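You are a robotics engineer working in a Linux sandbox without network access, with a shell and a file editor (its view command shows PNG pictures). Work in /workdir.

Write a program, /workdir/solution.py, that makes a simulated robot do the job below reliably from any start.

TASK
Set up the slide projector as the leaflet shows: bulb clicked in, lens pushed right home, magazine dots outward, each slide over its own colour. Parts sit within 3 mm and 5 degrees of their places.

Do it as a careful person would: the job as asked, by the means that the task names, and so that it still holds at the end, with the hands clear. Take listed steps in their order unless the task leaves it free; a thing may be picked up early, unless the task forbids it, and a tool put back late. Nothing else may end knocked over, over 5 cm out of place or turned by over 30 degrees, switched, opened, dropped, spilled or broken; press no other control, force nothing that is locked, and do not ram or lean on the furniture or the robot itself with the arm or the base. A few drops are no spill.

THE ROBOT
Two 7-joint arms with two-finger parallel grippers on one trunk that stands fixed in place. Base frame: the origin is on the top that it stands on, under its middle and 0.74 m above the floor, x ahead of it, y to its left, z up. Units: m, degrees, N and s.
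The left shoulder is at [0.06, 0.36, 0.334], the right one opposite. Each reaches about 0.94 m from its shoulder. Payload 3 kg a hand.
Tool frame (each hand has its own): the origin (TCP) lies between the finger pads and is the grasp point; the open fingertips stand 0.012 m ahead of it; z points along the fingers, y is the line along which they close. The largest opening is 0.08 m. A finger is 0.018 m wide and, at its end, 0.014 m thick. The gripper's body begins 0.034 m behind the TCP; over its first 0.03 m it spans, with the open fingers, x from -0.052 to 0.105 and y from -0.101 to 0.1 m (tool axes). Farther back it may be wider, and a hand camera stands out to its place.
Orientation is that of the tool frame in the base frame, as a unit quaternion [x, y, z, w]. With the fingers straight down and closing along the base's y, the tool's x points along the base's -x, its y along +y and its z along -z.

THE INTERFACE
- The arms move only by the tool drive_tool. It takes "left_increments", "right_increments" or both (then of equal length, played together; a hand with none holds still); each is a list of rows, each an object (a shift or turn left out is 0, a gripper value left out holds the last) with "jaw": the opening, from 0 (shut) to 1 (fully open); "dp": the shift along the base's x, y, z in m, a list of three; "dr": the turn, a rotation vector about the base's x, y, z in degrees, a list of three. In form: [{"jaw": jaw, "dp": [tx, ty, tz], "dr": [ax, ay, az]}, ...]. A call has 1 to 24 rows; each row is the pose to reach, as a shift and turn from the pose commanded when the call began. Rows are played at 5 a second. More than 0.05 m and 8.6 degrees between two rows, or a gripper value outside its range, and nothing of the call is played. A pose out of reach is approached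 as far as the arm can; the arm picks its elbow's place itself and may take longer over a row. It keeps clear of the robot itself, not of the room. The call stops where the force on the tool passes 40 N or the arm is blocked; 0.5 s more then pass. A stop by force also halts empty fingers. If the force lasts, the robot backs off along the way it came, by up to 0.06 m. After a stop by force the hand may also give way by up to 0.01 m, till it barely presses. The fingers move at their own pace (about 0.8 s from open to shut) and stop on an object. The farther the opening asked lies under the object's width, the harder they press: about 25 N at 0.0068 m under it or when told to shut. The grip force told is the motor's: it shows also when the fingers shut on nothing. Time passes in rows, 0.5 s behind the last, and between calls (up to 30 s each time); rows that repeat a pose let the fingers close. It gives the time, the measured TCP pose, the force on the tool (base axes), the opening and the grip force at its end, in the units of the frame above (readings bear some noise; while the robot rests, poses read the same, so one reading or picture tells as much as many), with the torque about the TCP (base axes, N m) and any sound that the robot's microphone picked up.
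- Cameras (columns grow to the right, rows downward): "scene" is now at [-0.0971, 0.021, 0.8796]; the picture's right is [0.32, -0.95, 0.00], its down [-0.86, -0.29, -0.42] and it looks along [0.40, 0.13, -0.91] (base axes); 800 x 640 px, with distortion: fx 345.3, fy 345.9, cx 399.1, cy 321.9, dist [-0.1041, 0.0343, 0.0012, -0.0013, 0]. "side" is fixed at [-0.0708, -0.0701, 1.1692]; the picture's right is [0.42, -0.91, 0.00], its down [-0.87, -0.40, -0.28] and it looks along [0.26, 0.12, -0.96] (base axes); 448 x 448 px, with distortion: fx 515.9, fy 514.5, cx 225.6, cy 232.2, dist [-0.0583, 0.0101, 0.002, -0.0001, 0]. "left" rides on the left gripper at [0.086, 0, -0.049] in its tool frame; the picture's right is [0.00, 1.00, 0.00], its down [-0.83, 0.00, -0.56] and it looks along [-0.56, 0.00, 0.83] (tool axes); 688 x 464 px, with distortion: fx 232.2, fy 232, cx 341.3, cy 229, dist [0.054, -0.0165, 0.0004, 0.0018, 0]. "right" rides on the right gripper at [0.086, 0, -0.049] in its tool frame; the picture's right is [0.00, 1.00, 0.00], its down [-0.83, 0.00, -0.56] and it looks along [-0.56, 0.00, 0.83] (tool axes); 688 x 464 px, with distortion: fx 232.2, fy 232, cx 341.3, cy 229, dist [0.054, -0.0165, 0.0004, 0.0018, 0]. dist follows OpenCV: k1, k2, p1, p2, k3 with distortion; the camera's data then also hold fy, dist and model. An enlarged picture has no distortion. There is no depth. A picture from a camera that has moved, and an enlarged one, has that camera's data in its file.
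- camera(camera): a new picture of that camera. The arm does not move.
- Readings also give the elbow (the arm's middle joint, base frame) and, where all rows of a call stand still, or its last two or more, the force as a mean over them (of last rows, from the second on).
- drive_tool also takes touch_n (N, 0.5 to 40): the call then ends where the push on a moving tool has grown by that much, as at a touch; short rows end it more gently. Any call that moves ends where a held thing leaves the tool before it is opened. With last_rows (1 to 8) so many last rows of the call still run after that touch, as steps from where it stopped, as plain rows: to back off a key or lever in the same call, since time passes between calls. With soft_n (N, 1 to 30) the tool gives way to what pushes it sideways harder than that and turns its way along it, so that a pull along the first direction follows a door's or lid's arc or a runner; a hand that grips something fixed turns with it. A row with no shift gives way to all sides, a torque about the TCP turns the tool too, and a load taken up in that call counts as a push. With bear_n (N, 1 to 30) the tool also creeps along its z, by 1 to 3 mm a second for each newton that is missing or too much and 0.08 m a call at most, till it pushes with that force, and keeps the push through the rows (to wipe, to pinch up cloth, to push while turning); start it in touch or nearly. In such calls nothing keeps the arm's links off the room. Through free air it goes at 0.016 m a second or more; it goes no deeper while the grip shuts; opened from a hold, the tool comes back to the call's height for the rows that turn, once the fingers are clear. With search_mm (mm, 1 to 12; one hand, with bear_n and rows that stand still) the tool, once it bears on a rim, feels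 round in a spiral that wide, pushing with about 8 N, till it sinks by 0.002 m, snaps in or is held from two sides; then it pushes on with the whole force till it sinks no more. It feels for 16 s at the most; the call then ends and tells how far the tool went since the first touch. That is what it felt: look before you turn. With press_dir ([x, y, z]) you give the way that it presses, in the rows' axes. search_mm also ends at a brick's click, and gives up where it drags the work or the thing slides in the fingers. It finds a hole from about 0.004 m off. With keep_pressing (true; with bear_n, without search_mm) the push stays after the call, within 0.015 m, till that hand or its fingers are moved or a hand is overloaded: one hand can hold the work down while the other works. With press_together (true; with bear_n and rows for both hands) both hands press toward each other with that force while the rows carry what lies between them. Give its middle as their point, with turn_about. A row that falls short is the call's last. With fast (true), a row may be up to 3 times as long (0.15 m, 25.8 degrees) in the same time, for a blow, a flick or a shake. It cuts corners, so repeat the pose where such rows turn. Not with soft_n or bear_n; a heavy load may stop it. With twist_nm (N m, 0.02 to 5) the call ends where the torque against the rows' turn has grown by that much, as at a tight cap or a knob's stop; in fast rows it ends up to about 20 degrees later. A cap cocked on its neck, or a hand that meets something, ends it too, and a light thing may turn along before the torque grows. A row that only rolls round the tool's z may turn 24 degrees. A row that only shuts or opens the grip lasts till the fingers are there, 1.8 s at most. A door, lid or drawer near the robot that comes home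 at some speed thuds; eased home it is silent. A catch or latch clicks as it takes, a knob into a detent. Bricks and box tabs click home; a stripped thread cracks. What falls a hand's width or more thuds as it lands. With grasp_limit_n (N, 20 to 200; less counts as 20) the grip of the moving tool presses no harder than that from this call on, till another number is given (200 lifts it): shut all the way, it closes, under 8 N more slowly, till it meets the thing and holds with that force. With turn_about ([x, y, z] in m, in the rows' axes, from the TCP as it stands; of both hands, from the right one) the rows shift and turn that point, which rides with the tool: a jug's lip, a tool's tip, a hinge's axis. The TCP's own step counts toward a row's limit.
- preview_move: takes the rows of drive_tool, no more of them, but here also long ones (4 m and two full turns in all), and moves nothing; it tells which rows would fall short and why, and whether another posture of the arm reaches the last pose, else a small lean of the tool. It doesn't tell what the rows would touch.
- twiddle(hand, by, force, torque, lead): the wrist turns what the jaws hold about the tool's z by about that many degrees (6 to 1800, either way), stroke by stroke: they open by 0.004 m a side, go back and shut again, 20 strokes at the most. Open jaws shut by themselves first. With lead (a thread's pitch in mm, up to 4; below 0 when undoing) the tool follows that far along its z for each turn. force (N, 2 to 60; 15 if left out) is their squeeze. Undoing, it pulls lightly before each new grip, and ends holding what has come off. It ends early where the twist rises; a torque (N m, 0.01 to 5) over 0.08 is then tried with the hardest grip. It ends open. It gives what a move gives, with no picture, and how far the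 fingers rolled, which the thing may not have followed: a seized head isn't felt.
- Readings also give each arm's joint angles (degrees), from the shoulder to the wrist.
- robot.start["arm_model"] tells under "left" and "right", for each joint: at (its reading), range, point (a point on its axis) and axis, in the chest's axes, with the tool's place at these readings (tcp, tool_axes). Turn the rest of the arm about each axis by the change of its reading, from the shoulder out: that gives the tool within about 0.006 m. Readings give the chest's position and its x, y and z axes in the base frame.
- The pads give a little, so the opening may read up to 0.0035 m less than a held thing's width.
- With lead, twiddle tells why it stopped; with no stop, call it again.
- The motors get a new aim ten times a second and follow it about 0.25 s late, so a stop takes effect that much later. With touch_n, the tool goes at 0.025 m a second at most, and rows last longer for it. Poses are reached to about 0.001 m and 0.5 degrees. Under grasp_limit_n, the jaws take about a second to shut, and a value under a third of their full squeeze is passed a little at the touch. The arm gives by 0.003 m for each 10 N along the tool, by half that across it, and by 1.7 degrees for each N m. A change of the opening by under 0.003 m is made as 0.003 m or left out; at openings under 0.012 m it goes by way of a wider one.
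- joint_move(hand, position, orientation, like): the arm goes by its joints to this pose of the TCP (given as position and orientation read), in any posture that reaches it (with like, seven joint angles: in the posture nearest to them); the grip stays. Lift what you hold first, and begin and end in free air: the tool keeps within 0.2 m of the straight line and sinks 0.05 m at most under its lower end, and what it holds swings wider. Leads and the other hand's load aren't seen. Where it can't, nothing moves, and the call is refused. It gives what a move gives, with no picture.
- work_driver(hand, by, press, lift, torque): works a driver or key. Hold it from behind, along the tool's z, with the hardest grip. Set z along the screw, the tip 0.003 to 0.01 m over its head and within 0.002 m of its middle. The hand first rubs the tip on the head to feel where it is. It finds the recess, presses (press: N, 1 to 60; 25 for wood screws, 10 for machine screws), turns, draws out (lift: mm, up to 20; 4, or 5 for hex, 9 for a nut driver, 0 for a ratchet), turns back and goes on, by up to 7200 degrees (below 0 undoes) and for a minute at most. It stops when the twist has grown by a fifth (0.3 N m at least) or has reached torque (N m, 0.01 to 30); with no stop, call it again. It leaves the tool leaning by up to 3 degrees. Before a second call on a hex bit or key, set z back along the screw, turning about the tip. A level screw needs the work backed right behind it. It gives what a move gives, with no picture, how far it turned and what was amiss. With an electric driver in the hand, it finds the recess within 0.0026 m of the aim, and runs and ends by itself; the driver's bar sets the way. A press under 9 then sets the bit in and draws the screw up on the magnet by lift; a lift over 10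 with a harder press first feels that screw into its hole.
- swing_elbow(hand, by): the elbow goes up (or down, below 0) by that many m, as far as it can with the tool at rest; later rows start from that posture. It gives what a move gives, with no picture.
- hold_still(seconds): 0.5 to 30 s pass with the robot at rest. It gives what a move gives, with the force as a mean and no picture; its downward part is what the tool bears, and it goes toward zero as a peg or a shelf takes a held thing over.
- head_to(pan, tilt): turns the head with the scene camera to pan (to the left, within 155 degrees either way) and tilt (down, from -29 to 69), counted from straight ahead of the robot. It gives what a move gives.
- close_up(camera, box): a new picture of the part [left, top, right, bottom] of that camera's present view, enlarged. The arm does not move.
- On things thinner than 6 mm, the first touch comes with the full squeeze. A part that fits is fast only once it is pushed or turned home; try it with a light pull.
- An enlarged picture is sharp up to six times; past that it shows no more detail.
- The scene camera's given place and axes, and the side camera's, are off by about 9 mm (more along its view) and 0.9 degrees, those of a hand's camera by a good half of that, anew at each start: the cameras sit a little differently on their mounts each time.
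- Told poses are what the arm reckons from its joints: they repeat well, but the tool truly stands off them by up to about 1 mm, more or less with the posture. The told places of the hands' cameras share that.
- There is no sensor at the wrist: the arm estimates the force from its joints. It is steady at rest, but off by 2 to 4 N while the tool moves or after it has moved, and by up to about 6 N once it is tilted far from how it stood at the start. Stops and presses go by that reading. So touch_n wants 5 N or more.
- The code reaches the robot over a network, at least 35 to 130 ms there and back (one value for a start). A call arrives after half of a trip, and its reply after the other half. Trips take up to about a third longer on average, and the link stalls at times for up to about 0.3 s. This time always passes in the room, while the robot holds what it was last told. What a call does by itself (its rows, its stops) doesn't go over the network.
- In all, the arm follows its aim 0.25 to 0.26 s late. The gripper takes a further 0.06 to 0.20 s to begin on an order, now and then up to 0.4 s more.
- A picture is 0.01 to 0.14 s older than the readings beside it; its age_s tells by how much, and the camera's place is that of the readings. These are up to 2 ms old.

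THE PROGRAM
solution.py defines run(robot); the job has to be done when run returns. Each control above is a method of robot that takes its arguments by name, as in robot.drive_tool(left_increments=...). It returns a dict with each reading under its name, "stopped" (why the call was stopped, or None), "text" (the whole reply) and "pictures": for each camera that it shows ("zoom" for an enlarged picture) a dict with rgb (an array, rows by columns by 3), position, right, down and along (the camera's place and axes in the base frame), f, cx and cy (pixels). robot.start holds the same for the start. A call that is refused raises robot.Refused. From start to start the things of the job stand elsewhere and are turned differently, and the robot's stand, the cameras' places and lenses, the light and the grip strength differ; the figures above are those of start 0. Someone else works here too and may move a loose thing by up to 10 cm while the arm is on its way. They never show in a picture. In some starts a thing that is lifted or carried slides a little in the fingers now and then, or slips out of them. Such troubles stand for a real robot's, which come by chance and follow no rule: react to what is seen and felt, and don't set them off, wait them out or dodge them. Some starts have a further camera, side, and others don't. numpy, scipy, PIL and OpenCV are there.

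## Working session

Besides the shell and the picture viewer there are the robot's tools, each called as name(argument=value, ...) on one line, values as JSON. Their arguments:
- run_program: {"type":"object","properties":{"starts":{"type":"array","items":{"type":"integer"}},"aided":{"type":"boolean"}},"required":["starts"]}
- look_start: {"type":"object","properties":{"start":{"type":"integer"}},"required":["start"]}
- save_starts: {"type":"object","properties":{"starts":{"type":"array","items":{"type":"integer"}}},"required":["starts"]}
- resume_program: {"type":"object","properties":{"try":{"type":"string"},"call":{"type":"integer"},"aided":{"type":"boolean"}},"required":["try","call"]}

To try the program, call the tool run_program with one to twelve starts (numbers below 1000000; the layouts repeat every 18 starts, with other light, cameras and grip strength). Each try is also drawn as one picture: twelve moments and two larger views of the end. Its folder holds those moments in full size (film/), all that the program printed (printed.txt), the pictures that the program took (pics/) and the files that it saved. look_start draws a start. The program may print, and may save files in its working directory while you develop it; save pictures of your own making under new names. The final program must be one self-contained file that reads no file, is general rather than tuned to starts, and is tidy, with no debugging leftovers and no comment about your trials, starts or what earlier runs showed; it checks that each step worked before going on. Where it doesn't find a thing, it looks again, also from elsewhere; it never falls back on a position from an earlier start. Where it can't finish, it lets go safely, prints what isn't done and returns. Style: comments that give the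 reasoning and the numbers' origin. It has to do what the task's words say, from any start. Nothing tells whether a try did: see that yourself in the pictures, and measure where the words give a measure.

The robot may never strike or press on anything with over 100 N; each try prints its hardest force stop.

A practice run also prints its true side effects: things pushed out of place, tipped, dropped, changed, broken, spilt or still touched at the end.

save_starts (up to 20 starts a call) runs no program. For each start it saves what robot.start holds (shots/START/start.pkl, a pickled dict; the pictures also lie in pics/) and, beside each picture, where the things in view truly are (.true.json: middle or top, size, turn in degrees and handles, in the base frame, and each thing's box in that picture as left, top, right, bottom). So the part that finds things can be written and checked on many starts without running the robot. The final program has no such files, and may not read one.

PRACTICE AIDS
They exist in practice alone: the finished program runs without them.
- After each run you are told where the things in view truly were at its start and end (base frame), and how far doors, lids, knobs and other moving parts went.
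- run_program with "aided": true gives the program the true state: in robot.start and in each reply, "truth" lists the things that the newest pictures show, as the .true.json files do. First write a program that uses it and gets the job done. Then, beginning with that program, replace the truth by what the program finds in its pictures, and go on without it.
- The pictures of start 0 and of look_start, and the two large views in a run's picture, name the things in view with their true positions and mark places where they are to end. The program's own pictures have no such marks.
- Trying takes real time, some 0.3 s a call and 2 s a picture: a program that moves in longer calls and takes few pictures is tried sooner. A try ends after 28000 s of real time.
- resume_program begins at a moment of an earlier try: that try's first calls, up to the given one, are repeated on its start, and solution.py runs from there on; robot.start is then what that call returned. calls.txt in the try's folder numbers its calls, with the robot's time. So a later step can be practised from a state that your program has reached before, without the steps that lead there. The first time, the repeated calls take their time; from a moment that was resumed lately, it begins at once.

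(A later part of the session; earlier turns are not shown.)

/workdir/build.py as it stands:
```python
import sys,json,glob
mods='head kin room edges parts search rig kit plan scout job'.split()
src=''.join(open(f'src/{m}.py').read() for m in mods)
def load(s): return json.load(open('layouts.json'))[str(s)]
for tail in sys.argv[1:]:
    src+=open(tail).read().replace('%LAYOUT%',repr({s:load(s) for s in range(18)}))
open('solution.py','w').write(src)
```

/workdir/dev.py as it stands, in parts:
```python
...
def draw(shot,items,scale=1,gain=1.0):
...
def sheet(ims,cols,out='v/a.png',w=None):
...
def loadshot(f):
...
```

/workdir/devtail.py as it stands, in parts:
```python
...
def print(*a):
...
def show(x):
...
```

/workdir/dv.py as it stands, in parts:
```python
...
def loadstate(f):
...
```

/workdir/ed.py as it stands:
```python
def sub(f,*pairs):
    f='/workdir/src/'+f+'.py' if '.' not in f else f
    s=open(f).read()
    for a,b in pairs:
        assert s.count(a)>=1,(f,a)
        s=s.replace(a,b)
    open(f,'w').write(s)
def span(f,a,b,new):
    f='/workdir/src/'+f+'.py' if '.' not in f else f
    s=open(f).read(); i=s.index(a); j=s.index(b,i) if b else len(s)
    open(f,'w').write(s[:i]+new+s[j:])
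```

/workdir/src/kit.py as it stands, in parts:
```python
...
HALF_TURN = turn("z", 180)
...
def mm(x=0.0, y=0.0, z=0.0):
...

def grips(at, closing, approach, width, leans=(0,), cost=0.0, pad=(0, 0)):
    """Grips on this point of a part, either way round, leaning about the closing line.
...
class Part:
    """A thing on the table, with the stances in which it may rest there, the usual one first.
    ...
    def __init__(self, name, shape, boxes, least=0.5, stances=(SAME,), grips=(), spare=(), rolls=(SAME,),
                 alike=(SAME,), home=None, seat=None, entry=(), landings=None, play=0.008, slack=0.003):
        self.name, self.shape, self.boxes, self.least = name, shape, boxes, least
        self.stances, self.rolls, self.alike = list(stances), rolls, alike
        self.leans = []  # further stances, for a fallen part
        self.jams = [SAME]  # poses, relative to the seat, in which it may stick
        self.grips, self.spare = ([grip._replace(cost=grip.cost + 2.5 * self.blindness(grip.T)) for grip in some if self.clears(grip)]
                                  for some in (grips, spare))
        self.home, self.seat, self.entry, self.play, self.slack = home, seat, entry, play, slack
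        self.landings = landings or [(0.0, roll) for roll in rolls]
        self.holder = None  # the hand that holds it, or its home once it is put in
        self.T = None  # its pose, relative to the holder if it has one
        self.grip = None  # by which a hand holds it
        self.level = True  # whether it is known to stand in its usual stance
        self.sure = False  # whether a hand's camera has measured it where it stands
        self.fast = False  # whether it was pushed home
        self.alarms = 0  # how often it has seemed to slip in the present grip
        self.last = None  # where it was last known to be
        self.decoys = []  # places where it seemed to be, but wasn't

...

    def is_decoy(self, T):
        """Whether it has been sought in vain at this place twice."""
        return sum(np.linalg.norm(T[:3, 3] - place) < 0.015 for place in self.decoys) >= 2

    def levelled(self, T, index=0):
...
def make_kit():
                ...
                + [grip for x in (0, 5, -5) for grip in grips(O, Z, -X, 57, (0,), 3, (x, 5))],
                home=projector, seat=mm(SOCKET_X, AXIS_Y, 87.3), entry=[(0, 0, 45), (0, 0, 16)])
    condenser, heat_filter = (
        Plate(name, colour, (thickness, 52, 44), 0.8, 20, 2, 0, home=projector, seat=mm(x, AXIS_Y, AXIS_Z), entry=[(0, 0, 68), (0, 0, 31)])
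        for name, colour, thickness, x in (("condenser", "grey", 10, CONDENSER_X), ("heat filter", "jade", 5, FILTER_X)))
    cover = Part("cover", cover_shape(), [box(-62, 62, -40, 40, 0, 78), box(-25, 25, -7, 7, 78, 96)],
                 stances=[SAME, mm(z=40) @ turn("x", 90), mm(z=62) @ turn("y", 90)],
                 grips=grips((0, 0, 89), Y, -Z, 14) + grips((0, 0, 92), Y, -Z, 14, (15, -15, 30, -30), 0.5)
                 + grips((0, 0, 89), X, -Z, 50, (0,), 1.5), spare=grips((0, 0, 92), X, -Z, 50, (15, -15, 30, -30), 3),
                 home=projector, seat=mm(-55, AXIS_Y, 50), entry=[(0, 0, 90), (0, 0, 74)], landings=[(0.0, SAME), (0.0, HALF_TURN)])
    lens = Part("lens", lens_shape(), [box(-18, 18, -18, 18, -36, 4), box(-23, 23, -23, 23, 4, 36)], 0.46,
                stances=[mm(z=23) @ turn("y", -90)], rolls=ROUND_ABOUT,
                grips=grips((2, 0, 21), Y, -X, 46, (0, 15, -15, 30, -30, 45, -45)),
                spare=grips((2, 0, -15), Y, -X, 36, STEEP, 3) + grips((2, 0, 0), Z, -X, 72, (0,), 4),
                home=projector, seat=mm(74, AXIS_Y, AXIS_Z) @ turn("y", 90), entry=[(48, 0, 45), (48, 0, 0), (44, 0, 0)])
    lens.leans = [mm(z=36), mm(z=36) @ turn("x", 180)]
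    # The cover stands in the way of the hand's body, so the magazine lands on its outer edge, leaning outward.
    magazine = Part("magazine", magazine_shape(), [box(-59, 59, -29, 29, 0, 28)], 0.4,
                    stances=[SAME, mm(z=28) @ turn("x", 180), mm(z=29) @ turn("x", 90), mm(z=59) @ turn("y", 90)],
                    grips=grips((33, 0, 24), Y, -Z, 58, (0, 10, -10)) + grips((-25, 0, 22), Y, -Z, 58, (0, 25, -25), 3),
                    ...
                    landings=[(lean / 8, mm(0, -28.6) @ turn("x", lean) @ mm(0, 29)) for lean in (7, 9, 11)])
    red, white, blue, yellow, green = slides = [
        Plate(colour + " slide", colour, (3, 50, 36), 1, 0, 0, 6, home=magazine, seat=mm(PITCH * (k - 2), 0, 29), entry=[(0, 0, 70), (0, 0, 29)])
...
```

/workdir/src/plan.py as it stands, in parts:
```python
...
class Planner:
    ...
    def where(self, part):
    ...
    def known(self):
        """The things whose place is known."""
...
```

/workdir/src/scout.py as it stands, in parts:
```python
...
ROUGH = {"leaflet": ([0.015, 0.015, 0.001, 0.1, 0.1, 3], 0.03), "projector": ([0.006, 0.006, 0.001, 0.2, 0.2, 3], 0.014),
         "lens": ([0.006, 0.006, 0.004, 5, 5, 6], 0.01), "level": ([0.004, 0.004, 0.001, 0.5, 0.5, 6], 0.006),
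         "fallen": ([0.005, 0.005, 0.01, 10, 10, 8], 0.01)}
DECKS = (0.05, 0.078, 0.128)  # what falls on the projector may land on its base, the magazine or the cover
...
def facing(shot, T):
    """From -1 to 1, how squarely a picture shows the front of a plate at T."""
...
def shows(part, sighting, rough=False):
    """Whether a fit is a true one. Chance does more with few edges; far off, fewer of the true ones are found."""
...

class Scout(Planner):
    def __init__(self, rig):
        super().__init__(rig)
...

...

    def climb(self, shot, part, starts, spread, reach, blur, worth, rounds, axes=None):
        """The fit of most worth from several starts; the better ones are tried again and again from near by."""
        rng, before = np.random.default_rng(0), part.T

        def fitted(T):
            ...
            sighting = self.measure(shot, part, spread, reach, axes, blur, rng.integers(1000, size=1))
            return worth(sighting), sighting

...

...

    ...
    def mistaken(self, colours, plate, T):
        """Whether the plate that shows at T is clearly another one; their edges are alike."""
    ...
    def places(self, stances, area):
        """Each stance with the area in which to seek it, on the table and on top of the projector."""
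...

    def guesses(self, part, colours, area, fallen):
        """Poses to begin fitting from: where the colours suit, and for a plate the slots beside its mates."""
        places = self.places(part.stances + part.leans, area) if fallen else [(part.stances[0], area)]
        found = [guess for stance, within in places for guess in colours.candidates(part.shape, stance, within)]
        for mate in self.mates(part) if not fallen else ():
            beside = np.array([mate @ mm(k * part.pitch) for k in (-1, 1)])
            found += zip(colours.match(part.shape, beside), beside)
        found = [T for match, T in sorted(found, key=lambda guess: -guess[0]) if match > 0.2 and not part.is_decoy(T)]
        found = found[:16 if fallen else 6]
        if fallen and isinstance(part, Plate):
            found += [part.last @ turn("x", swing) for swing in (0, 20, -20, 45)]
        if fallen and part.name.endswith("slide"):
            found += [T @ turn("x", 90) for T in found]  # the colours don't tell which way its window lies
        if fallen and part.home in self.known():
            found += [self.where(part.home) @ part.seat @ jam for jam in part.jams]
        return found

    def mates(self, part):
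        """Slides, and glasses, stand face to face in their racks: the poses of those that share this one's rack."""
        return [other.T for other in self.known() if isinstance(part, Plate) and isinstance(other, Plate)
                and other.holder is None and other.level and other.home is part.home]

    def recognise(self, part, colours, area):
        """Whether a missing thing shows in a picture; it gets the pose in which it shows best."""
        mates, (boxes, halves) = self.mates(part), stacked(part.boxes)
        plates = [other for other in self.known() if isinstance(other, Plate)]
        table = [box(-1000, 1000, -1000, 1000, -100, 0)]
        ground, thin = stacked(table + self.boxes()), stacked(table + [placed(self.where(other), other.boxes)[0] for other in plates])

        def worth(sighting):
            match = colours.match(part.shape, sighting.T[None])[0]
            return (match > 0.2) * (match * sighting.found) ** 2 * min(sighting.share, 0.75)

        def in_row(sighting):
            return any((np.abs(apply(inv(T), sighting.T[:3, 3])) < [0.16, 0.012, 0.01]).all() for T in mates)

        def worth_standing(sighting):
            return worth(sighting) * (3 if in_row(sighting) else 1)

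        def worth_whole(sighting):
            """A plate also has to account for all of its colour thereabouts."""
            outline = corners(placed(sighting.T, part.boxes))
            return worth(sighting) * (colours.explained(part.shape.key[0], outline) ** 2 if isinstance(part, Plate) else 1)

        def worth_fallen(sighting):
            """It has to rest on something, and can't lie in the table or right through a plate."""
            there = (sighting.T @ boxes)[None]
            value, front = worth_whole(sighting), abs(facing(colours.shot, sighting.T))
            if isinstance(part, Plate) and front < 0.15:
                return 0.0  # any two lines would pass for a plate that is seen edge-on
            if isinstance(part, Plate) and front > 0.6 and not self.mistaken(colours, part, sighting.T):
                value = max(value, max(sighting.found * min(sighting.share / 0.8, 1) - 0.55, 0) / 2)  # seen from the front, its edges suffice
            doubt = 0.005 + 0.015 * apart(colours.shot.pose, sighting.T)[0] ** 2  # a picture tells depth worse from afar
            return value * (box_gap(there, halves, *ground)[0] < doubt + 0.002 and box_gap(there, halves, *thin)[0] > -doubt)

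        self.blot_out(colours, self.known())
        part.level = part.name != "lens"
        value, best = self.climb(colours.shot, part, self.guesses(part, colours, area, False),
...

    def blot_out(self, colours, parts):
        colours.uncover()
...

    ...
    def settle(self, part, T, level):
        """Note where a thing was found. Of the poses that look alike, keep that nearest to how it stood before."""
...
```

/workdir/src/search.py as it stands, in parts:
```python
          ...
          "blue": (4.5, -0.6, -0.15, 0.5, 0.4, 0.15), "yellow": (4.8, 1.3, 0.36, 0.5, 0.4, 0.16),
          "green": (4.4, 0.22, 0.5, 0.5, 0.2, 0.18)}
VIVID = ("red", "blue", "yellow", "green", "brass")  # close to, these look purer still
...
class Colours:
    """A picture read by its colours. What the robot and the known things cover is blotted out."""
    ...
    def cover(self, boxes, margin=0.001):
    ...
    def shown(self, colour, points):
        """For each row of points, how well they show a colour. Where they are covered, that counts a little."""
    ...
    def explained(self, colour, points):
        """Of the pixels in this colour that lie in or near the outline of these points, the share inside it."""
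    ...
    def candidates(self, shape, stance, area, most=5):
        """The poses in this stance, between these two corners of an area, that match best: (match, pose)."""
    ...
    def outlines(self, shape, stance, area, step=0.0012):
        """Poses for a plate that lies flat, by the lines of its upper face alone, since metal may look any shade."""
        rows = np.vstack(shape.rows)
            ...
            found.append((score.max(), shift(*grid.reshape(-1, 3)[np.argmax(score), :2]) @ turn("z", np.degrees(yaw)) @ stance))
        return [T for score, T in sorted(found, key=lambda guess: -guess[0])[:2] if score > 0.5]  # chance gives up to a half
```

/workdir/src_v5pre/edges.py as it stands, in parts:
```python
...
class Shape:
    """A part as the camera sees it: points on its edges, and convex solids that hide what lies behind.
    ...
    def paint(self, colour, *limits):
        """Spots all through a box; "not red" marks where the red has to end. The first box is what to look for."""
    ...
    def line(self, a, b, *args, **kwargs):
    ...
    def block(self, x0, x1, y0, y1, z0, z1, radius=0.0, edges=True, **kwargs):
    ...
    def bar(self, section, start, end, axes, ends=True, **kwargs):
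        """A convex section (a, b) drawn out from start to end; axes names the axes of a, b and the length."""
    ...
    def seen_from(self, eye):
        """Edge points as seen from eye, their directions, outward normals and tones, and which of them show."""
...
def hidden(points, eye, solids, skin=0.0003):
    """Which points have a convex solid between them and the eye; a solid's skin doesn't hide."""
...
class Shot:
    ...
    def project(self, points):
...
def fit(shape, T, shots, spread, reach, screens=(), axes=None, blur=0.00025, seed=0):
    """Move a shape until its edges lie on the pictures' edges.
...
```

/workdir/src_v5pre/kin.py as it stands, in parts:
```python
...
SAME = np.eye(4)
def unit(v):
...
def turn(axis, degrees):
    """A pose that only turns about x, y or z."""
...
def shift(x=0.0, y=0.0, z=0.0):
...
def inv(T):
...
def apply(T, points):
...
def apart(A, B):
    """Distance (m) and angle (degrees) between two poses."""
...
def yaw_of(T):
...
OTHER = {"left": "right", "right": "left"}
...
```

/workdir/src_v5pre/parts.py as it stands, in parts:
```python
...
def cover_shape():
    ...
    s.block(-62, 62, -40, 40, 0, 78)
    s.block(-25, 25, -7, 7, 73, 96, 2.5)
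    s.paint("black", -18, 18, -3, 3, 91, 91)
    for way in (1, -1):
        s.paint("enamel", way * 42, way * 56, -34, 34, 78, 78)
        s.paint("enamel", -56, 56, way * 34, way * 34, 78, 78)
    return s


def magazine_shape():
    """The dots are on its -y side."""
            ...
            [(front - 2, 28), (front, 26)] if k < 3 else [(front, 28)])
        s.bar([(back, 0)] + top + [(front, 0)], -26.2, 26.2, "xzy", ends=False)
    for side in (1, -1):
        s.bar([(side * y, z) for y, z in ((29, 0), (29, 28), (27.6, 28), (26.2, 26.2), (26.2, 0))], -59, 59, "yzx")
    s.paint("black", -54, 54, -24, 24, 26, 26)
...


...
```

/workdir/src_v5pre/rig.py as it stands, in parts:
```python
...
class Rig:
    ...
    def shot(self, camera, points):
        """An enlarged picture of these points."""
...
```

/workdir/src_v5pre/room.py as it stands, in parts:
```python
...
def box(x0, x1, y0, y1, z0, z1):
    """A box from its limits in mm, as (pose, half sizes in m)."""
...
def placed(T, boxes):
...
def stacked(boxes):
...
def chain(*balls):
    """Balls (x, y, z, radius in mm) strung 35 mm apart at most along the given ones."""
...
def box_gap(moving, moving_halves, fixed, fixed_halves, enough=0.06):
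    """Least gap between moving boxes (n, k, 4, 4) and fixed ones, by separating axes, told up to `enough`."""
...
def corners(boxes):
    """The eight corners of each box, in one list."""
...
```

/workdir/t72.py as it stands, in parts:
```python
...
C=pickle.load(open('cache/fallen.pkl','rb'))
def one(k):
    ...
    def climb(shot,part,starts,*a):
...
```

```bash
cd /workdir && cat > e7.py <<'E'
from ed import *
sub('parts',('''    s.block(-25, 25, -7, 7, 73, 96, 2.5)
''','''    s.block(-25, 25, -7, 7, 73, 96, 2.5)
    for way in (1, -1):  # the inner rim of its open side
        s.line((-59, way * 37, 0), (59, way * 37, 0), -Z, -Z)
        s.line((way * 59, -37, 0), (way * 59, 37, 0), -Z, -Z)
'''),
('''def magazine_shape():''','''def hood_shape():
    """The colours of a cover that has toppled, so that its handle may be hidden."""
    s = Shape()
    s.paint("enamel", -54, 54, -32, 32, 8, 70)
    for way in (1, -1):
        s.paint("not enamel", way * 95, way * 95, -20, 20, 39, 39)
        s.paint("not enamel", -40, 40, way * 75, way * 75, 39, 39)
        s.paint("not enamel", -40, 40, 0, 0, 39 + way * 75, 39 + way * 75)
    return s


def magazine_shape():'''),
('''        s.bar([(back, 0)] + top + [(front, 0)], -26.2, 26.2, "xzy", ends=False)
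''','''        s.bar([(back, 2 * (k > -2))] + top + [(front, 2 * (k < 3))], -26.2, 26.2, "xzy", ends=False)
    s.block(-59, 59, -29, 29, 0, 4, edges=False)
'''),
('(26.2, 26.2), (26.2, 0))], -59','(26.2, 26.2), (26.2, 2))], -59'))
sub('kit',('''        self.leans = []  # further stances, for a fallen part
''','''        self.leans = []  # further stances, for a fallen part
        self.toppled = shape  # the colours by which a fallen part is sought
'''),
('''spare=grips((0, 0, 92), X, -Z, 50, (15, -15, 30, -30), 3),
''','''
                 spare=grips((0, 0, 92), X, -Z, 50, (15, -15, 30, -30), 3) + [grip for way in (1, -1) for grip in
                       grips((0, way * 38.5, 7), Y, Z, 3, (0, 25, -25), 5) + grips((way * 60.5, 0, 7), X, Z, 3, (0, 25, -25, 45, -45), 6)
                       + grips((0, way * 2, 90), X, unit((0, -2 * way, -1)), 50, (0,), 4)],
                 alike=(SAME, HALF_TURN),
'''),
('''    lens = Part("lens"''','''    cover.toppled, cover.leans = hood_shape(), [mm(z=87.5) @ turn("x", 151)]  # upside down, it tips over on its handle
    lens = Part("lens"'''))
sub('scout',('''        found = [guess for stance, within in places for guess in colours.candidates(part.shape, stance, within)]
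''','''        shape = part.toppled if fallen else part.shape
        found = [guess for stance, within in places for guess in colours.candidates(shape, stance, within)]
'''),
('''        def worth(sighting):
            match = colours.match(part.shape, sighting.T[None])[0]
''','''        def worth(sighting, shape=part.shape):
            match = colours.match(shape, sighting.T[None])[0]
'''),
('''        def worth_whole(sighting):''','''        def worth_whole(sighting, shape=part.shape):'''),
('''            return worth(sighting) * (colours.explained(''','''            return worth(sighting, shape) * (colours.explained('''),
('value, front = worth_whole(sighting), abs','value, front = worth_whole(sighting, part.toppled), abs'))
E
python3 e7.py; python3 -c "
import numpy as np
a=np.radians(151); 
for y,z in ((40,78),(-40,78),(7,96),(-7,96),(-5.5,95)): print(y*np.sin(a)+z*np.cos(a))"; OMP_NUM_THREADS=1 python3 t72.py 0 1 4 6 9 11 13 14 20 21 24 26 30 31 35 38 39 41
```

```text
-48.82795234701939
-87.61272196672635
-80.56982454365762
-87.35715922710635
-85.75532508959745
0 True [5 w0.030 f0.23 s1.00 tilt0] [12 w0.163 f0.61 s1.00 tilt179] -> tilt 179 e 12
1 True [5 w0.002 f0.24 s0.97 tilt0] [12 w0.074 f0.61 s1.00 tilt91] -> tilt 91 e 434
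4 True [5 w0.002 f0.18 s1.00 tilt0] [12 w0.107 f0.70 s0.87 tilt90] -> tilt 90 e 322
6 True [5 w0.029 f0.26 s1.00 tilt0] [12 w0.152 f0.70 s1.00 tilt180] -> tilt 180 e 14
9 True [5 w0.017 f0.34 s1.00 tilt0] [12 w0.038 f0.69 s0.71 tilt12] -> tilt 12 e 463
11 True [5 w0.163 f0.68 s1.00 tilt0] [12 w0.146 f0.64 s1.00 tilt1] -> tilt 0 e 14
13 True [5 w0.003 f0.17 s0.85 tilt0] [12 w0.073 f0.68 s0.87 tilt87] -> tilt 87 e 12
14 False [5 w0.003 f0.17 s0.93 tilt0] [12 w0.028 f0.42 s0.50 tilt82]
20 True [5 w0.001 f0.09 s0.92 tilt0] [12 w0.086 f0.57 s0.86 tilt156] -> tilt 156 e 28
21 True [5 w0.010 f0.21 s1.00 tilt0] [12 w0.036 f0.56 s1.00 tilt119] -> tilt 119 e 52
24 True [5 w0.036 f0.26 s1.00 tilt0] [12 w0.128 f0.69 s1.00 tilt179] -> tilt 179 e 11
26 False [5 w0.009 f0.26 s1.00 tilt0] [12 w0.024 f0.40 s0.92 tilt106]
30 True [5 w0.258 f0.79 s1.00 tilt0] [12 w0.164 f0.77 s1.00 tilt1] -> tilt 0 e 48
31 False [5 w0.011 f0.39 s1.00 tilt0] [12 w0.021 f0.33 s1.00 tilt7]
35 True [12 w0.057 f0.73 s1.00 tilt102] -> tilt 102 e 52
38 True [5 w0.005 f0.24 s1.00 tilt0] [12 w0.120 f0.70 s1.00 tilt91] -> tilt 91 e 50
39 True [5 w0.003 f0.32 s1.00 tilt0] [12 w0.143 f0.70 s1.00 tilt91] -> tilt 91 e 51
41 True [5 w0.001 f0.19 s1.00 tilt0] [12 w0.071 f0.89 s1.00 tilt152] -> tilt 152 e 48
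```

```bash
cd /workdir && cat > t73.py <<'E'
from t72 import *
def pic(k):
    f,st,tr=C[k]; shot,D=loadshot(f); J=loadstate(st); p=J.kit[D['part']]
    if p.T is not None: p.last=J.where(p)
    p.T=p.holder=None; p.decoys=[]; p.grip=p.grips[0]
    for o in J.kit.values():
        if o.holder in OTHER: o.T=o.holder=None
    ok=J.recognise(p,Colours(shot),J.area)
    return draw(shot,[(p.shape,p.T)] if ok else [],1,1.3)
if __name__=='__main__':
    with mp.Pool(2) as P: sheet(P.map(pic,[int(a) for a in sys.argv[1:]],1),3,w=500)
E
OMP_NUM_THREADS=1 python3 t73.py 1 4 9 21 35 26
```

```text
(no output)
```

View /workdir/v/a.png

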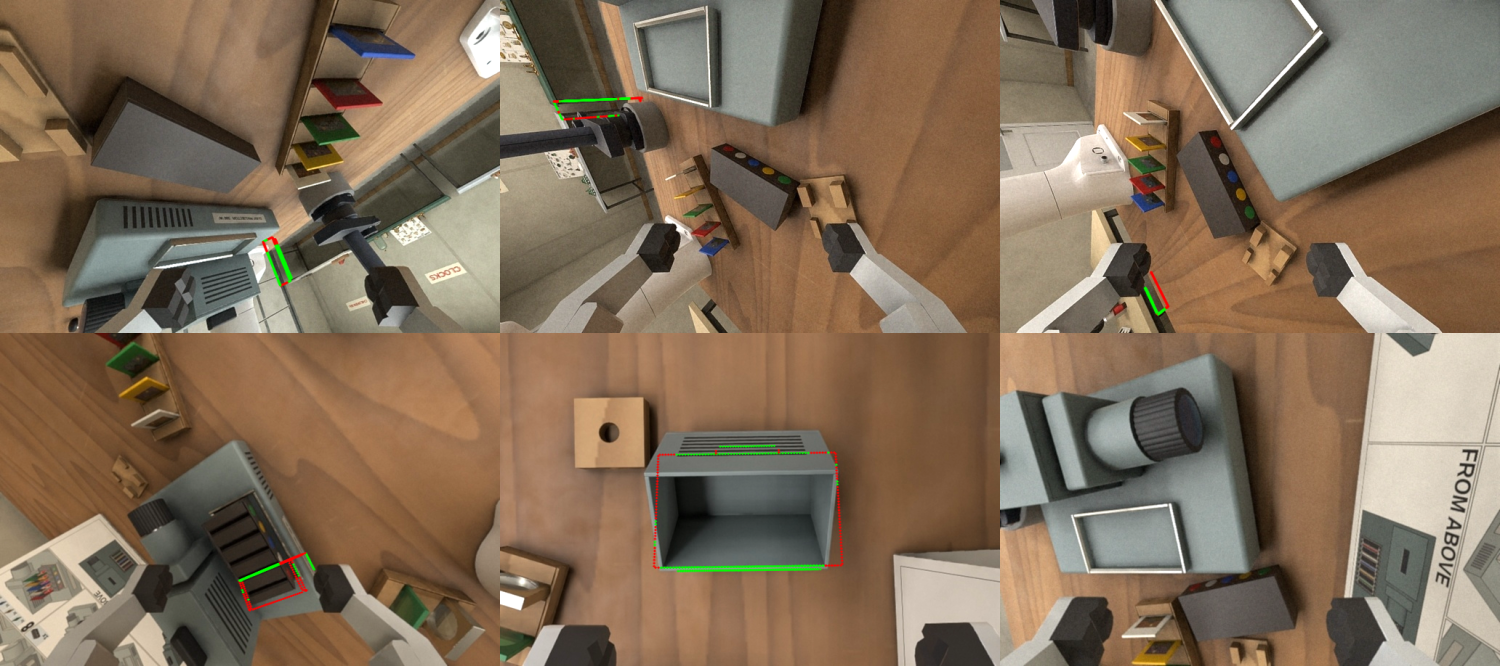

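```bash
cd /workdir && cat > t74.py <<'E'
from t72 import *
def pic(k):
    f,st,tr=C[k]; shot,D=loadshot(f); J=loadstate(st); p=J.kit[D['part']]
    if p.T is not None: p.last=J.where(p)
    p.T=p.holder=None; p.decoys=[]; p.grip=p.grips[0]; p.level=False
    col=Colours(shot); J.blot_out(col,[o for o in J.known() if isinstance(o,Plate) or o.name=='leaflet'])
    seat=J.where(p.home)@p.seat
    G=J.guesses(p,col,J.area,True); print(k,[(round(np.degrees(np.arccos(T[2,2]))),round(1000*np.linalg.norm(apply(T,[0,0,0.014])-tr)),round(col.match(p.shape,T[None])[0],2)) for T in G])
    w,s=J.climb(shot,p,[seat@mm(0,y,z)@turn('x',a) for a in (0,10,-10) for y in (0,8,-8) for z in (5,)],*ROUGH['fallen'],0.0005,lambda s:s.found*(s.T[2,2]>0.8),12)
    print(s.found,s.share,col.match(p.shape,s.T[None]),(inv(seat)@s.T).round(3))
    c=shot.project(tr[None])[0].astype(int); im=draw(shot,[(p.shape,s.T)],3,1.5)
    return im[max(c[1]*3-300,0):c[1]*3+300,max(c[0]*3-300,0):c[0]*3+300]
sheet([pic(20),pic(21)],2)
E
OMP_NUM_THREADS=1 python3 t74.py
```

```text
20 [(0, 40, np.float64(0.71)), (180, 95, np.float64(0.7)), (0, 96, np.float64(0.7)), (180, 40, np.float64(0.53)), (0, 11, np.float64(0.59)), (180, 11, np.float64(0.6)), (180, 48, np.float64(0.59)), (90, 147, np.float64(0.57)), (90, 73, np.float64(0.55)), (90, 95, np.float64(0.41)), (90, 44, np.float64(0.58)), (90, 45, np.float64(0.52)), (90, 140, np.float64(0.41)), (90, 27, np.float64(0.54)), (90, 56, np.float64(0.56)), (90, 61, np.float64(0.51)), (0, 10, np.float64(0.5))]
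0.4929271283501454 1.0 [0.469] [[ 1.     0.001  0.007 -0.   ]
 [ 0.001  0.98  -0.2    0.007]
 [-0.007  0.2    0.98   0.006]
 [ 0.     0.     0.     1.   ]]Traceback (most recent call last):
  File "/workdir/t74.py", line 13, in <module>
    sheet([pic(20),pic(21)],2)
                   ~~~^^^^
  File "/workdir/t74.py", line 7, in pic
    seat=J.where(p.home)@p.seat
         ~~~~~~~^^^^^^^^
  File "<string>", line 44, in where
ValueError: matmul: Input operand 1 does not have enough dimensions (has 0, gufunc core with signature (n?,k),(k,m?)->(n?,m?) requires 1)
```

View /workdir/v/a.png

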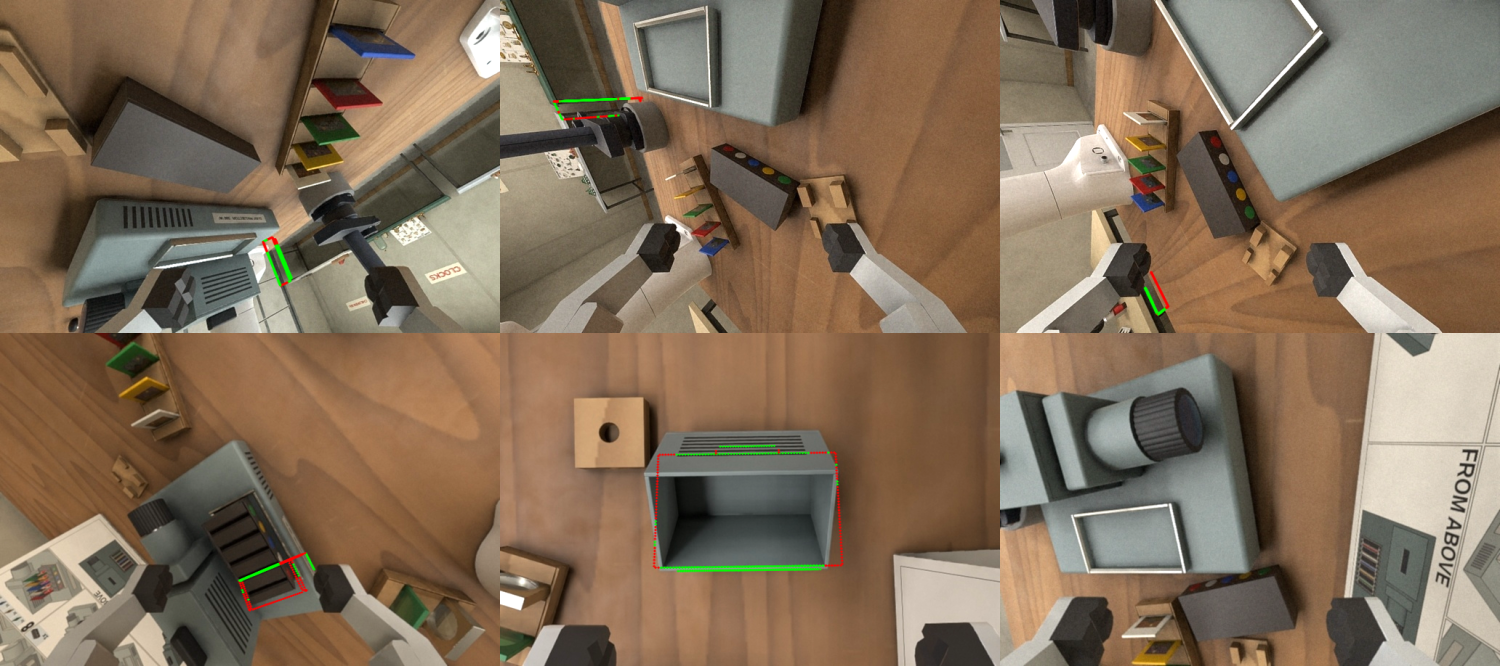

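```bash
cd /workdir && cat > e7.py <<'E'
from ed import *
span('scout','        def worth_whole(','        def worth_fallen(','''        def worth_whole(sighting, shape=part.shape):
            """A plate has to account for all of its colour thereabouts; for other parts, a side with more edges tells more."""
            if isinstance(part, Plate):
                return worth(sighting) * colours.explained(shape.key[0], corners(placed(sighting.T, part.boxes))) ** 2
            return worth(sighting, shape) * part.shape.seen_from(apply(inv(sighting.T), colours.shot.eye))[-1].mean()

''')
sub('kit',('''    red, white, blue, yellow, green = slides''','''    magazine.jams += [mm(0, way * 7, 5.5) @ turn("x", way * 11) for way in (1, -1)]  # with one side on the tray's rim
    red, white, blue, yellow, green = slides'''))
E
python3 e7.py; OMP_NUM_THREADS=1 python3 t72.py 0 6 11 13 14 20 21 24 26 30 31 35 36 37 38 39 41
```

```text
0 True [5 w0.030 f0.23 s1.00 tilt0] [12 w0.034 f0.60 s1.00 tilt179] -> tilt 179 e 13
6 True [5 w0.029 f0.26 s1.00 tilt0] [12 w0.029 f0.63 s1.00 tilt178] -> tilt 178 e 12
11 True [5 w0.163 f0.68 s1.00 tilt0] [12 w0.095 f0.64 s1.00 tilt0] -> tilt 0 e 14
13 True [5 w0.003 f0.17 s0.85 tilt0] [12 w0.015 f0.67 s0.87 tilt87] -> tilt 87 e 7
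14 True [5 w0.003 f0.17 s0.93 tilt0] [12 w0.009 f0.60 s0.57 tilt106] -> tilt 106 e 185
20 True [5 w0.001 f0.09 s0.92 tilt0] [12 w0.026 f0.49 s1.00 tilt13] -> tilt 13 e 29
21 False [5 w0.010 f0.21 s1.00 tilt0] [12 w0.016 f0.30 s1.00 tilt9]
24 True [5 w0.036 f0.26 s1.00 tilt0] [12 w0.027 f0.69 s1.00 tilt179] -> tilt 179 e 11
26 False [5 w0.009 f0.26 s1.00 tilt0] [12 w0.008 f0.32 s0.78 tilt91]
30 True [5 w0.258 f0.79 s1.00 tilt0] [12 w0.074 f0.77 s1.00 tilt1] -> tilt 0 e 48
31 False [5 w0.011 f0.39 s1.00 tilt0] [12 w0.020 f0.50 s1.00 tilt73]
35 True [12 w0.031 f0.66 s1.00 tilt100] -> tilt 100 e 64
36 False [12 w0.005 f0.43 s1.00 tilt2]
37 False [5 w0.002 f0.25 s0.74 tilt0] [12 w0.025 f0.44 s1.00 tilt156]
38 True [5 w0.005 f0.24 s1.00 tilt0] [12 w0.054 f0.70 s1.00 tilt91] -> tilt 91 e 50
39 True [5 w0.003 f0.32 s1.00 tilt0] [12 w0.078 f0.70 s1.00 tilt91] -> tilt 91 e 51
41 True [5 w0.001 f0.19 s1.00 tilt0] [12 w0.041 f0.89 s1.00 tilt152] -> tilt 152 e 48
```

```bash
cd /workdir && cat > t74.py <<'E'
from t72 import *
def pic(k):
    f,st,tr=C[k]; shot,D=loadshot(f); J=loadstate(st); p=J.kit[D['part']]
    if p.T is not None: p.last=J.where(p)
    p.T=p.holder=None; p.decoys=[]; p.grip=p.grips[0]; p.level=False
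    col=Colours(shot); J.blot_out(col,[o for o in J.known() if isinstance(o,Plate) or o.name=='leaflet'])
    G=J.guesses(p,col,J.area,True); print(k,[(round(np.degrees(np.arccos(T[2,2]))),round(1000*np.linalg.norm(apply(T,[0,0,0.048])-tr)),float(round(col.match(p.toppled,T[None])[0],2))) for T in G])
    c=np.array([.375,.092,.046]); S=[turn('z',a)@turn('x',151) for a in range(0,360,15)]; S=[shift(*(c-apply(T,[0,0,.048])))@T for T in S]
    w,s=J.climb(shot,p,S,*ROUGH['fallen'],0.0005,lambda s:s.found*(s.T[2,2]<-0.8),12)
    print(s.found,s.share,col.match(p.toppled,s.T[None]),[col.shown(c,apply(s.T,x)[None]) for c,x in p.toppled.spots.items()], s.T[:3,3], yaw_of(s.T))
    print([(float(round(m,2)),(1000*(T-s.T)[:3,3]).round(),round(apart(T,s.T)[1])) for m,T in col.candidates(p.toppled,p.leans[0],J.area)])
for k in (31,35,36): pic(k)
E
OMP_NUM_THREADS=1 python3 t74.py
```

```text
31 [(151, 339, 0.8), (151, 316, 0.74), (151, 398, 0.71), (151, 393, 0.67), (151, 312, 0.65), (0, 332, 0.64), (151, 306, 0.64), (151, 387, 0.63), (90, 386, 0.63), (0, 419, 0.63), (90, 408, 0.62), (90, 383, 0.64), (90, 299, 0.64), (90, 376, 0.62), (90, 335, 0.63), (0, 311, 0.62), (0, 276, 0.11)]
0.7605413158497856 1.0 [0.45] [array([0.575], dtype=float32), array([0.783], dtype=float32)] [0.375 0.07  0.087] 179.8146014940437
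[(0.61, array([ -41., -379.,    1.]), 4), (0.59, array([-120., -389.,    1.]), 32), (0.65, array([-111., -252.,    1.]), 84), (0.59, array([ -90., -201.,    1.]), 28), (0.52, array([-1.,  6.,  1.]), 1)]
35 [(90, 67, 0.47), (90, 70, 0.47), (0, 53, 0.47), (90, 50, 0.45), (90, 44, 0.46), (90, 68, 0.43), (151, 49, 0.42), (90, 68, 0.41), (90, 48, 0.37), (151, 49, 0.38), (90, 44, 0.37), (151, 59, 0.37), (0, 68, 0.37), (151, 51, 0.33), (90, 66, 0.36), (151, 54, 0.34), (0, 276, 0.0)]
0.9114040628278607 1.0 [0.27] [array([0.34], dtype=float32), array([0.795], dtype=float32)] [0.375 0.07  0.087] -179.9063884942598
[(0.43, array([12., 47.,  0.]), 175), (0.39, array([-10.,  15.,   0.]), 79), (0.38, array([44., -6.,  0.]), 94), (0.36, array([ 11., -18.,   0.]), 8), (0.35, array([38., 39.,  0.]), 146)]
36 [(90, 70, 0.43), (90, 66, 0.43), (90, 69, 0.41), (151, 48, 0.4), (90, 68, 0.4), (0, 54, 0.4), (90, 52, 0.4), (90, 43, 0.38), (90, 51, 0.38), (90, 47, 0.37), (90, 44, 0.37), (151, 48, 0.36), (0, 63, 0.35), (90, 67, 0.34), (0, 60, 0.35), (151, 62, 0.32), (0, 276, 0.0)]
0.8798005108602865 1.0 [0.282] [array([0.358], dtype=float32), array([0.787], dtype=float32)] [0.375 0.07  0.088] -179.94748760581916
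[(0.41, array([17., 43., -0.]), 159), (0.37, array([-17.,  15.,  -0.]), 84), (0.32, array([ 23., -10.,  -0.]), 29), (0.33, array([-24.,  62.,  -0.]), 151), (0.31, array([44., 22., -0.]), 123)]
```

```bash
cd /workdir && cat > e7.py <<'E'
from ed import *
sub('parts',('''    s.paint("enamel", -54, 54, -32, 32, 8, 70)
    for way in (1, -1):
        s.paint("not enamel", way * 95, way * 95, -20, 20, 39, 39)
        s.paint("not enamel", -40, 40, way * 75, way * 75, 39, 39)
        s.paint("not enamel", -40, 40, 0, 0, 39 + way * 75, 39 + way * 75)
''','''    s.paint("lining", -54, 54, -32, 32, 8, 70)
    for way in (1, -1):
        s.paint("not lining", way * 88, way * 88, -20, 20, 39, 39)
        s.paint("not lining", -40, 40, way * 70, way * 70, 39, 39)
        s.paint("not lining", -40, 40, 0, 0, 39 + way * 70, 39 + way * 70)
'''),('"""The colours of a cover that has toppled, so that its handle may be hidden."""','"""The colours of a cover that has toppled: its handle may be hidden, and its shaded inside may show."""'))
sub('search',('''          "green": (4.4, 0.22, 0.5, 0.5, 0.2, 0.18)}''','''          "green": (4.4, 0.22, 0.5, 0.5, 0.2, 0.18), "lining": (4.5, 0.03, 0.04, 0.7, 0.15, 0.06)}'''))
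sub('kit',('''        self.toppled = shape  # the colours by which a fallen part is sought
''','''        self.looks = [shape]  # the colours by which a fallen part is sought
'''),('cover.toppled, cover.leans = hood_shape(), [mm(z=87.5) @ turn("x", 151)]  # upside down, it tips over on its handle','''cover.leans = [mm(z=87.5) @ turn("x", 151)]  # upside down, it tips over on its handle
    cover.looks.append(hood_shape())'''))
span('scout','''        places = self.places(part.stances + part.leans, area) if''','''        if fallen and isinstance(part, Plate):
            found += [part.last''','''        places = self.places(part.stances + part.leans, area) if fallen else [(part.stances[0], area)]
        boxes, halves = stacked(part.boxes)
        projector = self.kit["projector"]
        base = stacked(placed(projector.T, projector.boxes[:1])) if projector.T is not None else None
        found = []
        for shape in part.looks if fallen else [part.shape]:
            some = [guess for stance, within in places for guess in colours.candidates(shape, stance, within)]
            for mate in self.mates(part) if not fallen else ():
                beside = np.array([mate @ mm(k * part.pitch) for k in (-1, 1)])
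                some += zip(colours.match(shape, beside), beside)
            # The projector has many patches that suit a part's colours, so the table comes first, and nothing lies inside it.
            some = [(match - 0.2 * (corners(placed(T, part.boxes))[:, 2].min() > 0.04), T) for match, T in some
                    if match > 0.2 and not part.is_decoy(T) and not (fallen and base and box_gap((T @ boxes)[None], halves, *base)[0] < -0.015)]
            found += [T for _, T in sorted(some, key=lambda guess: -guess[0])[:16 if fallen else 6]]
''')
sub('scout',('''        def worth(sighting, shape=part.shape):
            match = colours.match(shape, sighting.T[None])[0]
''','''        def worth(sighting, looks=(part.shape,)):
            match = max(colours.match(shape, sighting.T[None])[0] for shape in looks)
'''),('def worth_whole(sighting, shape=part.shape):','def worth_whole(sighting):'),
('colours.explained(shape.key[0]','colours.explained(part.shape.key[0]'),
('return worth(sighting, shape) * part.shape','return worth(sighting, part.looks) * part.shape'),
('worth_whole(sighting, part.toppled)','worth_whole(sighting)'))
E
python3 e7.py; OMP_NUM_THREADS=1 python3 t72.py 0 10 20 30 31 35 36 37 38 39 41
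```

```text
0 True [5 w0.030 f0.23 s1.00 tilt0] [12 w0.034 f0.60 s1.00 tilt179] -> tilt 179 e 13
10 True [5 w0.268 f0.77 s1.00 tilt0] [12 w0.125 f0.78 s1.00 tilt0] -> tilt 0 e 47
20 True [5 w0.001 f0.09 s0.92 tilt0] [12 w0.027 f0.49 s1.00 tilt12] -> tilt 12 e 33
30 True [5 w0.258 f0.79 s1.00 tilt0] [12 w0.119 f0.77 s1.00 tilt1] -> tilt 0 e 48
31 True [5 w0.011 f0.39 s1.00 tilt0] [12 w0.046 f0.55 s0.75 tilt68] -> tilt 68 e 321
35 True [12 w0.048 f0.68 s1.00 tilt102] -> tilt 102 e 56
36 True [12 w0.067 f0.88 s1.00 tilt151] -> tilt 151 e 48
37 False [5 w0.002 f0.25 s0.74 tilt0] [12 w0.012 f0.27 s0.99 tilt114]
38 True [5 w0.005 f0.24 s1.00 tilt0] [12 w0.083 f0.51 s1.00 tilt81] -> tilt 81 e 433
39 True [5 w0.003 f0.32 s1.00 tilt0] [12 w0.041 f0.59 s1.00 tilt1] -> tilt 1 e 53
41 False [5 w0.001 f0.19 s1.00 tilt0] [12 w0.023 f0.43 s1.00 tilt92]
```

```bash
cd /workdir && cat > e7.py <<'E'
from ed import *
span('scout','    def guesses(self','    def blot_out(self','''    def mates(self, part):
        """Slides, and glasses, stand face to face in their racks: the poses of those that share this one's rack."""
        return [other.T for other in self.known() if isinstance(part, Plate) and isinstance(other, Plate)
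                and other.holder is None and other.level and other.home is part.home]

    def seek_standing(self, part, colours, area):
        """The best fit in a thing's usual stance, or None if it is no true one."""
        mates = self.mates(part)

        def in_row(sighting):
            return any((np.abs(apply(inv(T), sighting.T[:3, 3])) < [0.16, 0.012, 0.01]).all() for T in mates)

        self.blot_out(colours, self.known())
        guesses = colours.candidates(part.shape, part.stances[0], area)
        for mate in mates:
            beside = np.array([mate @ mm(k * part.pitch) for k in (-1, 1)])
            guesses += zip(colours.match(part.shape, beside), beside)
        part.level = part.name != "lens"
        value, best = self.climb(colours.shot, part, part.likeliest(guesses, 6), *ROUGH.get(part.name, ROUGH["level"]), 0.0006,
                                 lambda sighting: worth(colours, part.shape, sighting) * (3 if in_row(sighting) else 1), 5)
        # Standing in line with its mates makes up for faint edges, such as those of the condenser, which mirrors the wood.
        good = value > 0 and best.share > (0.6 if part.home else 0.15) and shows(
            part, best._replace(found=best.found + 0.06 * in_row(best)), rough=True)
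        return best if good else None

    def seek_fallen(self, part, colours, area, look):
        """The best fit in any stance, on top of another thing too, by the colours of this shape: (worth, sighting)."""
        shot, plate, (boxes, halves) = colours.shot, isinstance(part, Plate), stacked(part.boxes)
        # It has to rest on something, and can't lie in the table or right through a plate.
        table, plates = [box(-1000, 1000, -1000, 1000, -100, 0)], [other for other in self.known() if isinstance(other, Plate)]
        ground, thin = stacked(table + self.boxes()), stacked(table + [placed(self.where(other), other.boxes)[0] for other in plates])

        def value(sighting):
            merit, front = worth_whole(colours, part, look, sighting), abs(facing(shot, sighting.T))
            if plate and front < 0.15:
                return 0.0  # any two lines would pass for a plate that is seen edge-on
            if plate and front > 0.6 and not self.mistaken(colours, part, sighting.T):
                merit = max(merit, (sighting.found * min(sighting.share / 0.8, 1) - 0.55) / 2)  # from the front, its edges suffice
            there, doubt = (sighting.T @ boxes)[None], 0.005 + 0.015 * apart(shot.pose, sighting.T)[0] ** 2  # of the depth
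            return merit * (box_gap(there, halves, *ground)[0] < doubt + 0.002 and box_gap(there, halves, *thin)[0] > -doubt)

        alike = ("leaflet",) if look is part.shape else ("leaflet", "projector")  # these share its colours
        self.blot_out(colours, plates + [other for other in self.known() if other.name in alike])
        guesses = part.likeliest([guess for place in self.places(part.stances + part.leans, area)
                                  for guess in colours.candidates(look, *place)], 16)
        flat = []
        if plate:
            guesses += [part.last @ turn("x", swing) for swing in (0, 20, -20, 45)]
            flat = part.likeliest([guess for place in self.places(part.stances[1:], area) for guess in colours.outlines(look, *place)], 4)
        if part.name.endswith("slide"):
            guesses += [T @ turn("x", 90) for T in guesses]  # the colours don't tell which way its window lies
        if part.home in self.known():
            guesses += [self.where(part.home) @ part.seat @ jam for jam in part.jams]
        part.level = False
        return max(self.climb(shot, part, flat, *ROUGH["level"], 0.0005, value, 2),
                   self.climb(shot, part, flat * 2 + guesses, *ROUGH["fallen" if look is part.shape else "toppled"], 0.0005, value, 12),
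                   key=lambda chain: chain[0])

    def recognise(self, part, colours, area):
        """Whether a missing thing shows in a picture; it gets the pose in which it shows best."""
        best, level = self.seek_standing(part, colours, area), part.name != "lens"
        # What has been seen before may have fallen since. So many poses need a closer fit.
        bar = 1.3 * worth_whole(colours, part, part.shape, best) if best else 0
        for look in part.looks if part.home and part.last is not None else ():
            value, other = self.seek_fallen(part, colours, area, look)
            if value > bar and shows(part, other) and other.share > 0.4:
                bar, best, level = value, other, False
        if best:
            self.settle(part, best.T, level)
        return best is not None

''')
sub('scout',('''class Scout(Planner):''','''def worth(colours, look, sighting):
    """How well a fit suits a picture in its edges and in the colours of this shape."""
    match = colours.match(look, sighting.T[None])[0]
    return (match > 0.2) * (match * sighting.found) ** 2 * min(sighting.share, 0.75)


def worth_whole(colours, part, look, sighting):
    """The same among stances. A plate has to account for all of its colour thereabouts; else more edges tell more."""
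    if isinstance(part, Plate):
        return worth(colours, look, sighting) * colours.explained(look.key[0], corners(placed(sighting.T, part.boxes))) ** 2
    return worth(colours, look, sighting) * part.shape.seen_from(apply(inv(sighting.T), colours.shot.eye))[-1].mean()


class Scout(Planner):'''),
('''"fallen": ([0.005, 0.005, 0.01, 10, 10, 8], 0.01)}''','''"fallen": ([0.005, 0.005, 0.01, 10, 10, 8], 0.01), "toppled": ([0.012, 0.012, 0.002, 2, 2, 10], 0.02)}'''),
('blur, worth, rounds, axes=None):\n        """The fit of most worth','blur, value, rounds, axes=None):\n        """The fit of most value'),('return worth(sighting), sighting','return value(sighting), sighting'))
sub('kit',('''    def is_decoy(self, T):
        """Whether it has been sought in vain at this place twice."""
        return sum(np.linalg.norm(T[:3, 3] - place) < 0.015 for place in self.decoys) >= 2
''','''    def likeliest(self, guesses, most):
        """The best poses of these (match, pose), but for those where it has been sought in vain twice."""
        return [T for match, T in sorted(guesses, key=lambda guess: -guess[0])
                if match > 0.2 and sum(np.linalg.norm(T[:3, 3] - place) < 0.015 for place in self.decoys) < 2][:most]
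'''))
sub('search',('return [T for score, T in sorted(found, key=lambda guess: -guess[0])[:2] if score > 0.5]','return [guess for guess in sorted(found, key=lambda guess: -guess[0])[:2] if guess[0] > 0.5]'),
('"""Poses for a plate that lies flat,','"""The same for a plate that lies flat,'))
E
python3 e7.py; OMP_NUM_THREADS=1 python3 t72.py 0 10 20 30 31 35 36 37 38 39 41
```

```text
0 True [5 w0.030 f0.23 s1.00 tilt0] [12 w0.034 f0.60 s1.00 tilt179] -> tilt 179 e 13
10 True [5 w0.268 f0.77 s1.00 tilt0] [12 w0.125 f0.78 s1.00 tilt0] [12 w0.072 f0.78 s1.00 tilt0] -> tilt 0 e 47
20 True [5 w0.001 f0.09 s0.92 tilt0] [12 w0.026 f0.49 s1.00 tilt13] -> tilt 13 e 29
30 True [5 w0.258 f0.79 s1.00 tilt0] [12 w0.117 f0.77 s1.00 tilt1] [12 w0.073 f0.77 s1.00 tilt1] -> tilt 0 e 48
31 False [5 w0.011 f0.39 s1.00 tilt0] [12 w0.006 f0.22 s1.00 tilt84] [12 w0.037 f0.49 s1.00 tilt87]
35 True [12 w0.009 f0.72 s1.00 tilt102] [12 w0.074 f0.91 s1.00 tilt151] -> tilt 151 e 47
36 True [12 w0.005 f0.55 s1.00 tilt88] [12 w0.067 f0.88 s1.00 tilt151] -> tilt 151 e 48
37 True [5 w0.002 f0.25 s0.74 tilt0] [12 w0.010 f0.42 s1.00 tilt130] [12 w0.035 f0.75 s1.00 tilt152] -> tilt 152 e 48
38 True [5 w0.005 f0.24 s1.00 tilt0] [12 w0.084 f0.46 s0.99 tilt81] [12 w0.060 f0.62 s1.00 tilt89] -> tilt 89 e 48
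39 True [5 w0.003 f0.32 s1.00 tilt0] [12 w0.012 f0.37 s0.64 tilt93] [12 w0.063 f0.70 s1.00 tilt91] -> tilt 91 e 51
41 True [5 w0.001 f0.19 s1.00 tilt0] [12 w0.012 f0.36 s0.55 tilt69] [12 w0.077 f0.89 s1.00 tilt152] -> tilt 152 e 48
```

```bash
cd /workdir && for s in 234 235 237 238 240 241; do echo $s $(grep -n "DROP" runs/045_start$s/log.txt | cut -c1-60 | tr '\n' ' ') $(ls runs/045_start$s/s*.pkl | cut -c19-22| head -5 | tr '\n' ' '); done; python3 mkres.py runs/045_start240 - "['cover']"
```

```text
234 61: DROP magazine [269. 49. 140.] s028 s034 s037 s046 s054
235 16: DROP cover [361. 265. 199.] 50: DROP lens [ 358. -167. 100.] 68: DROP lens [ 383. -257. 104.] 107: DROP magazine [ 376. -291. 159.] 127: DROP magazine [ 297. -185. 194.] s003 s017 s021 s040 s046
237 53: DROP magazine [ 476. -206. 116.] 74: DROP magazine [ 460. -127. 124.] 94: DROP magazine [274. 91. 180.] s025 s031 s037 s044 s048
238 50: DROP magazine [ 452. -188. 222.] 71: DROP magazine [ 417. -492. 123.] 91: DROP magazine [328. -86. 193.] s023 s029 s035 s045 s053
240 23: DROP cover [378. 31. 188.] 40: DROP cover [350. -87. 242.] s007 s012 s021 s028 s035
241 21: DROP cover [402. 310. 234.] 45: DROP cover [439. 481. 378.] s005 s013 s024 s037 s043
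runs/045_start240/s087.pkl time 491.6 call 253
```

```bash
cd /workdir && python3 mkres.py runs/045_start240 s012.pkl "['cover']"
```

```text
runs/045_start240/s012.pkl time 106.8 call 66
```

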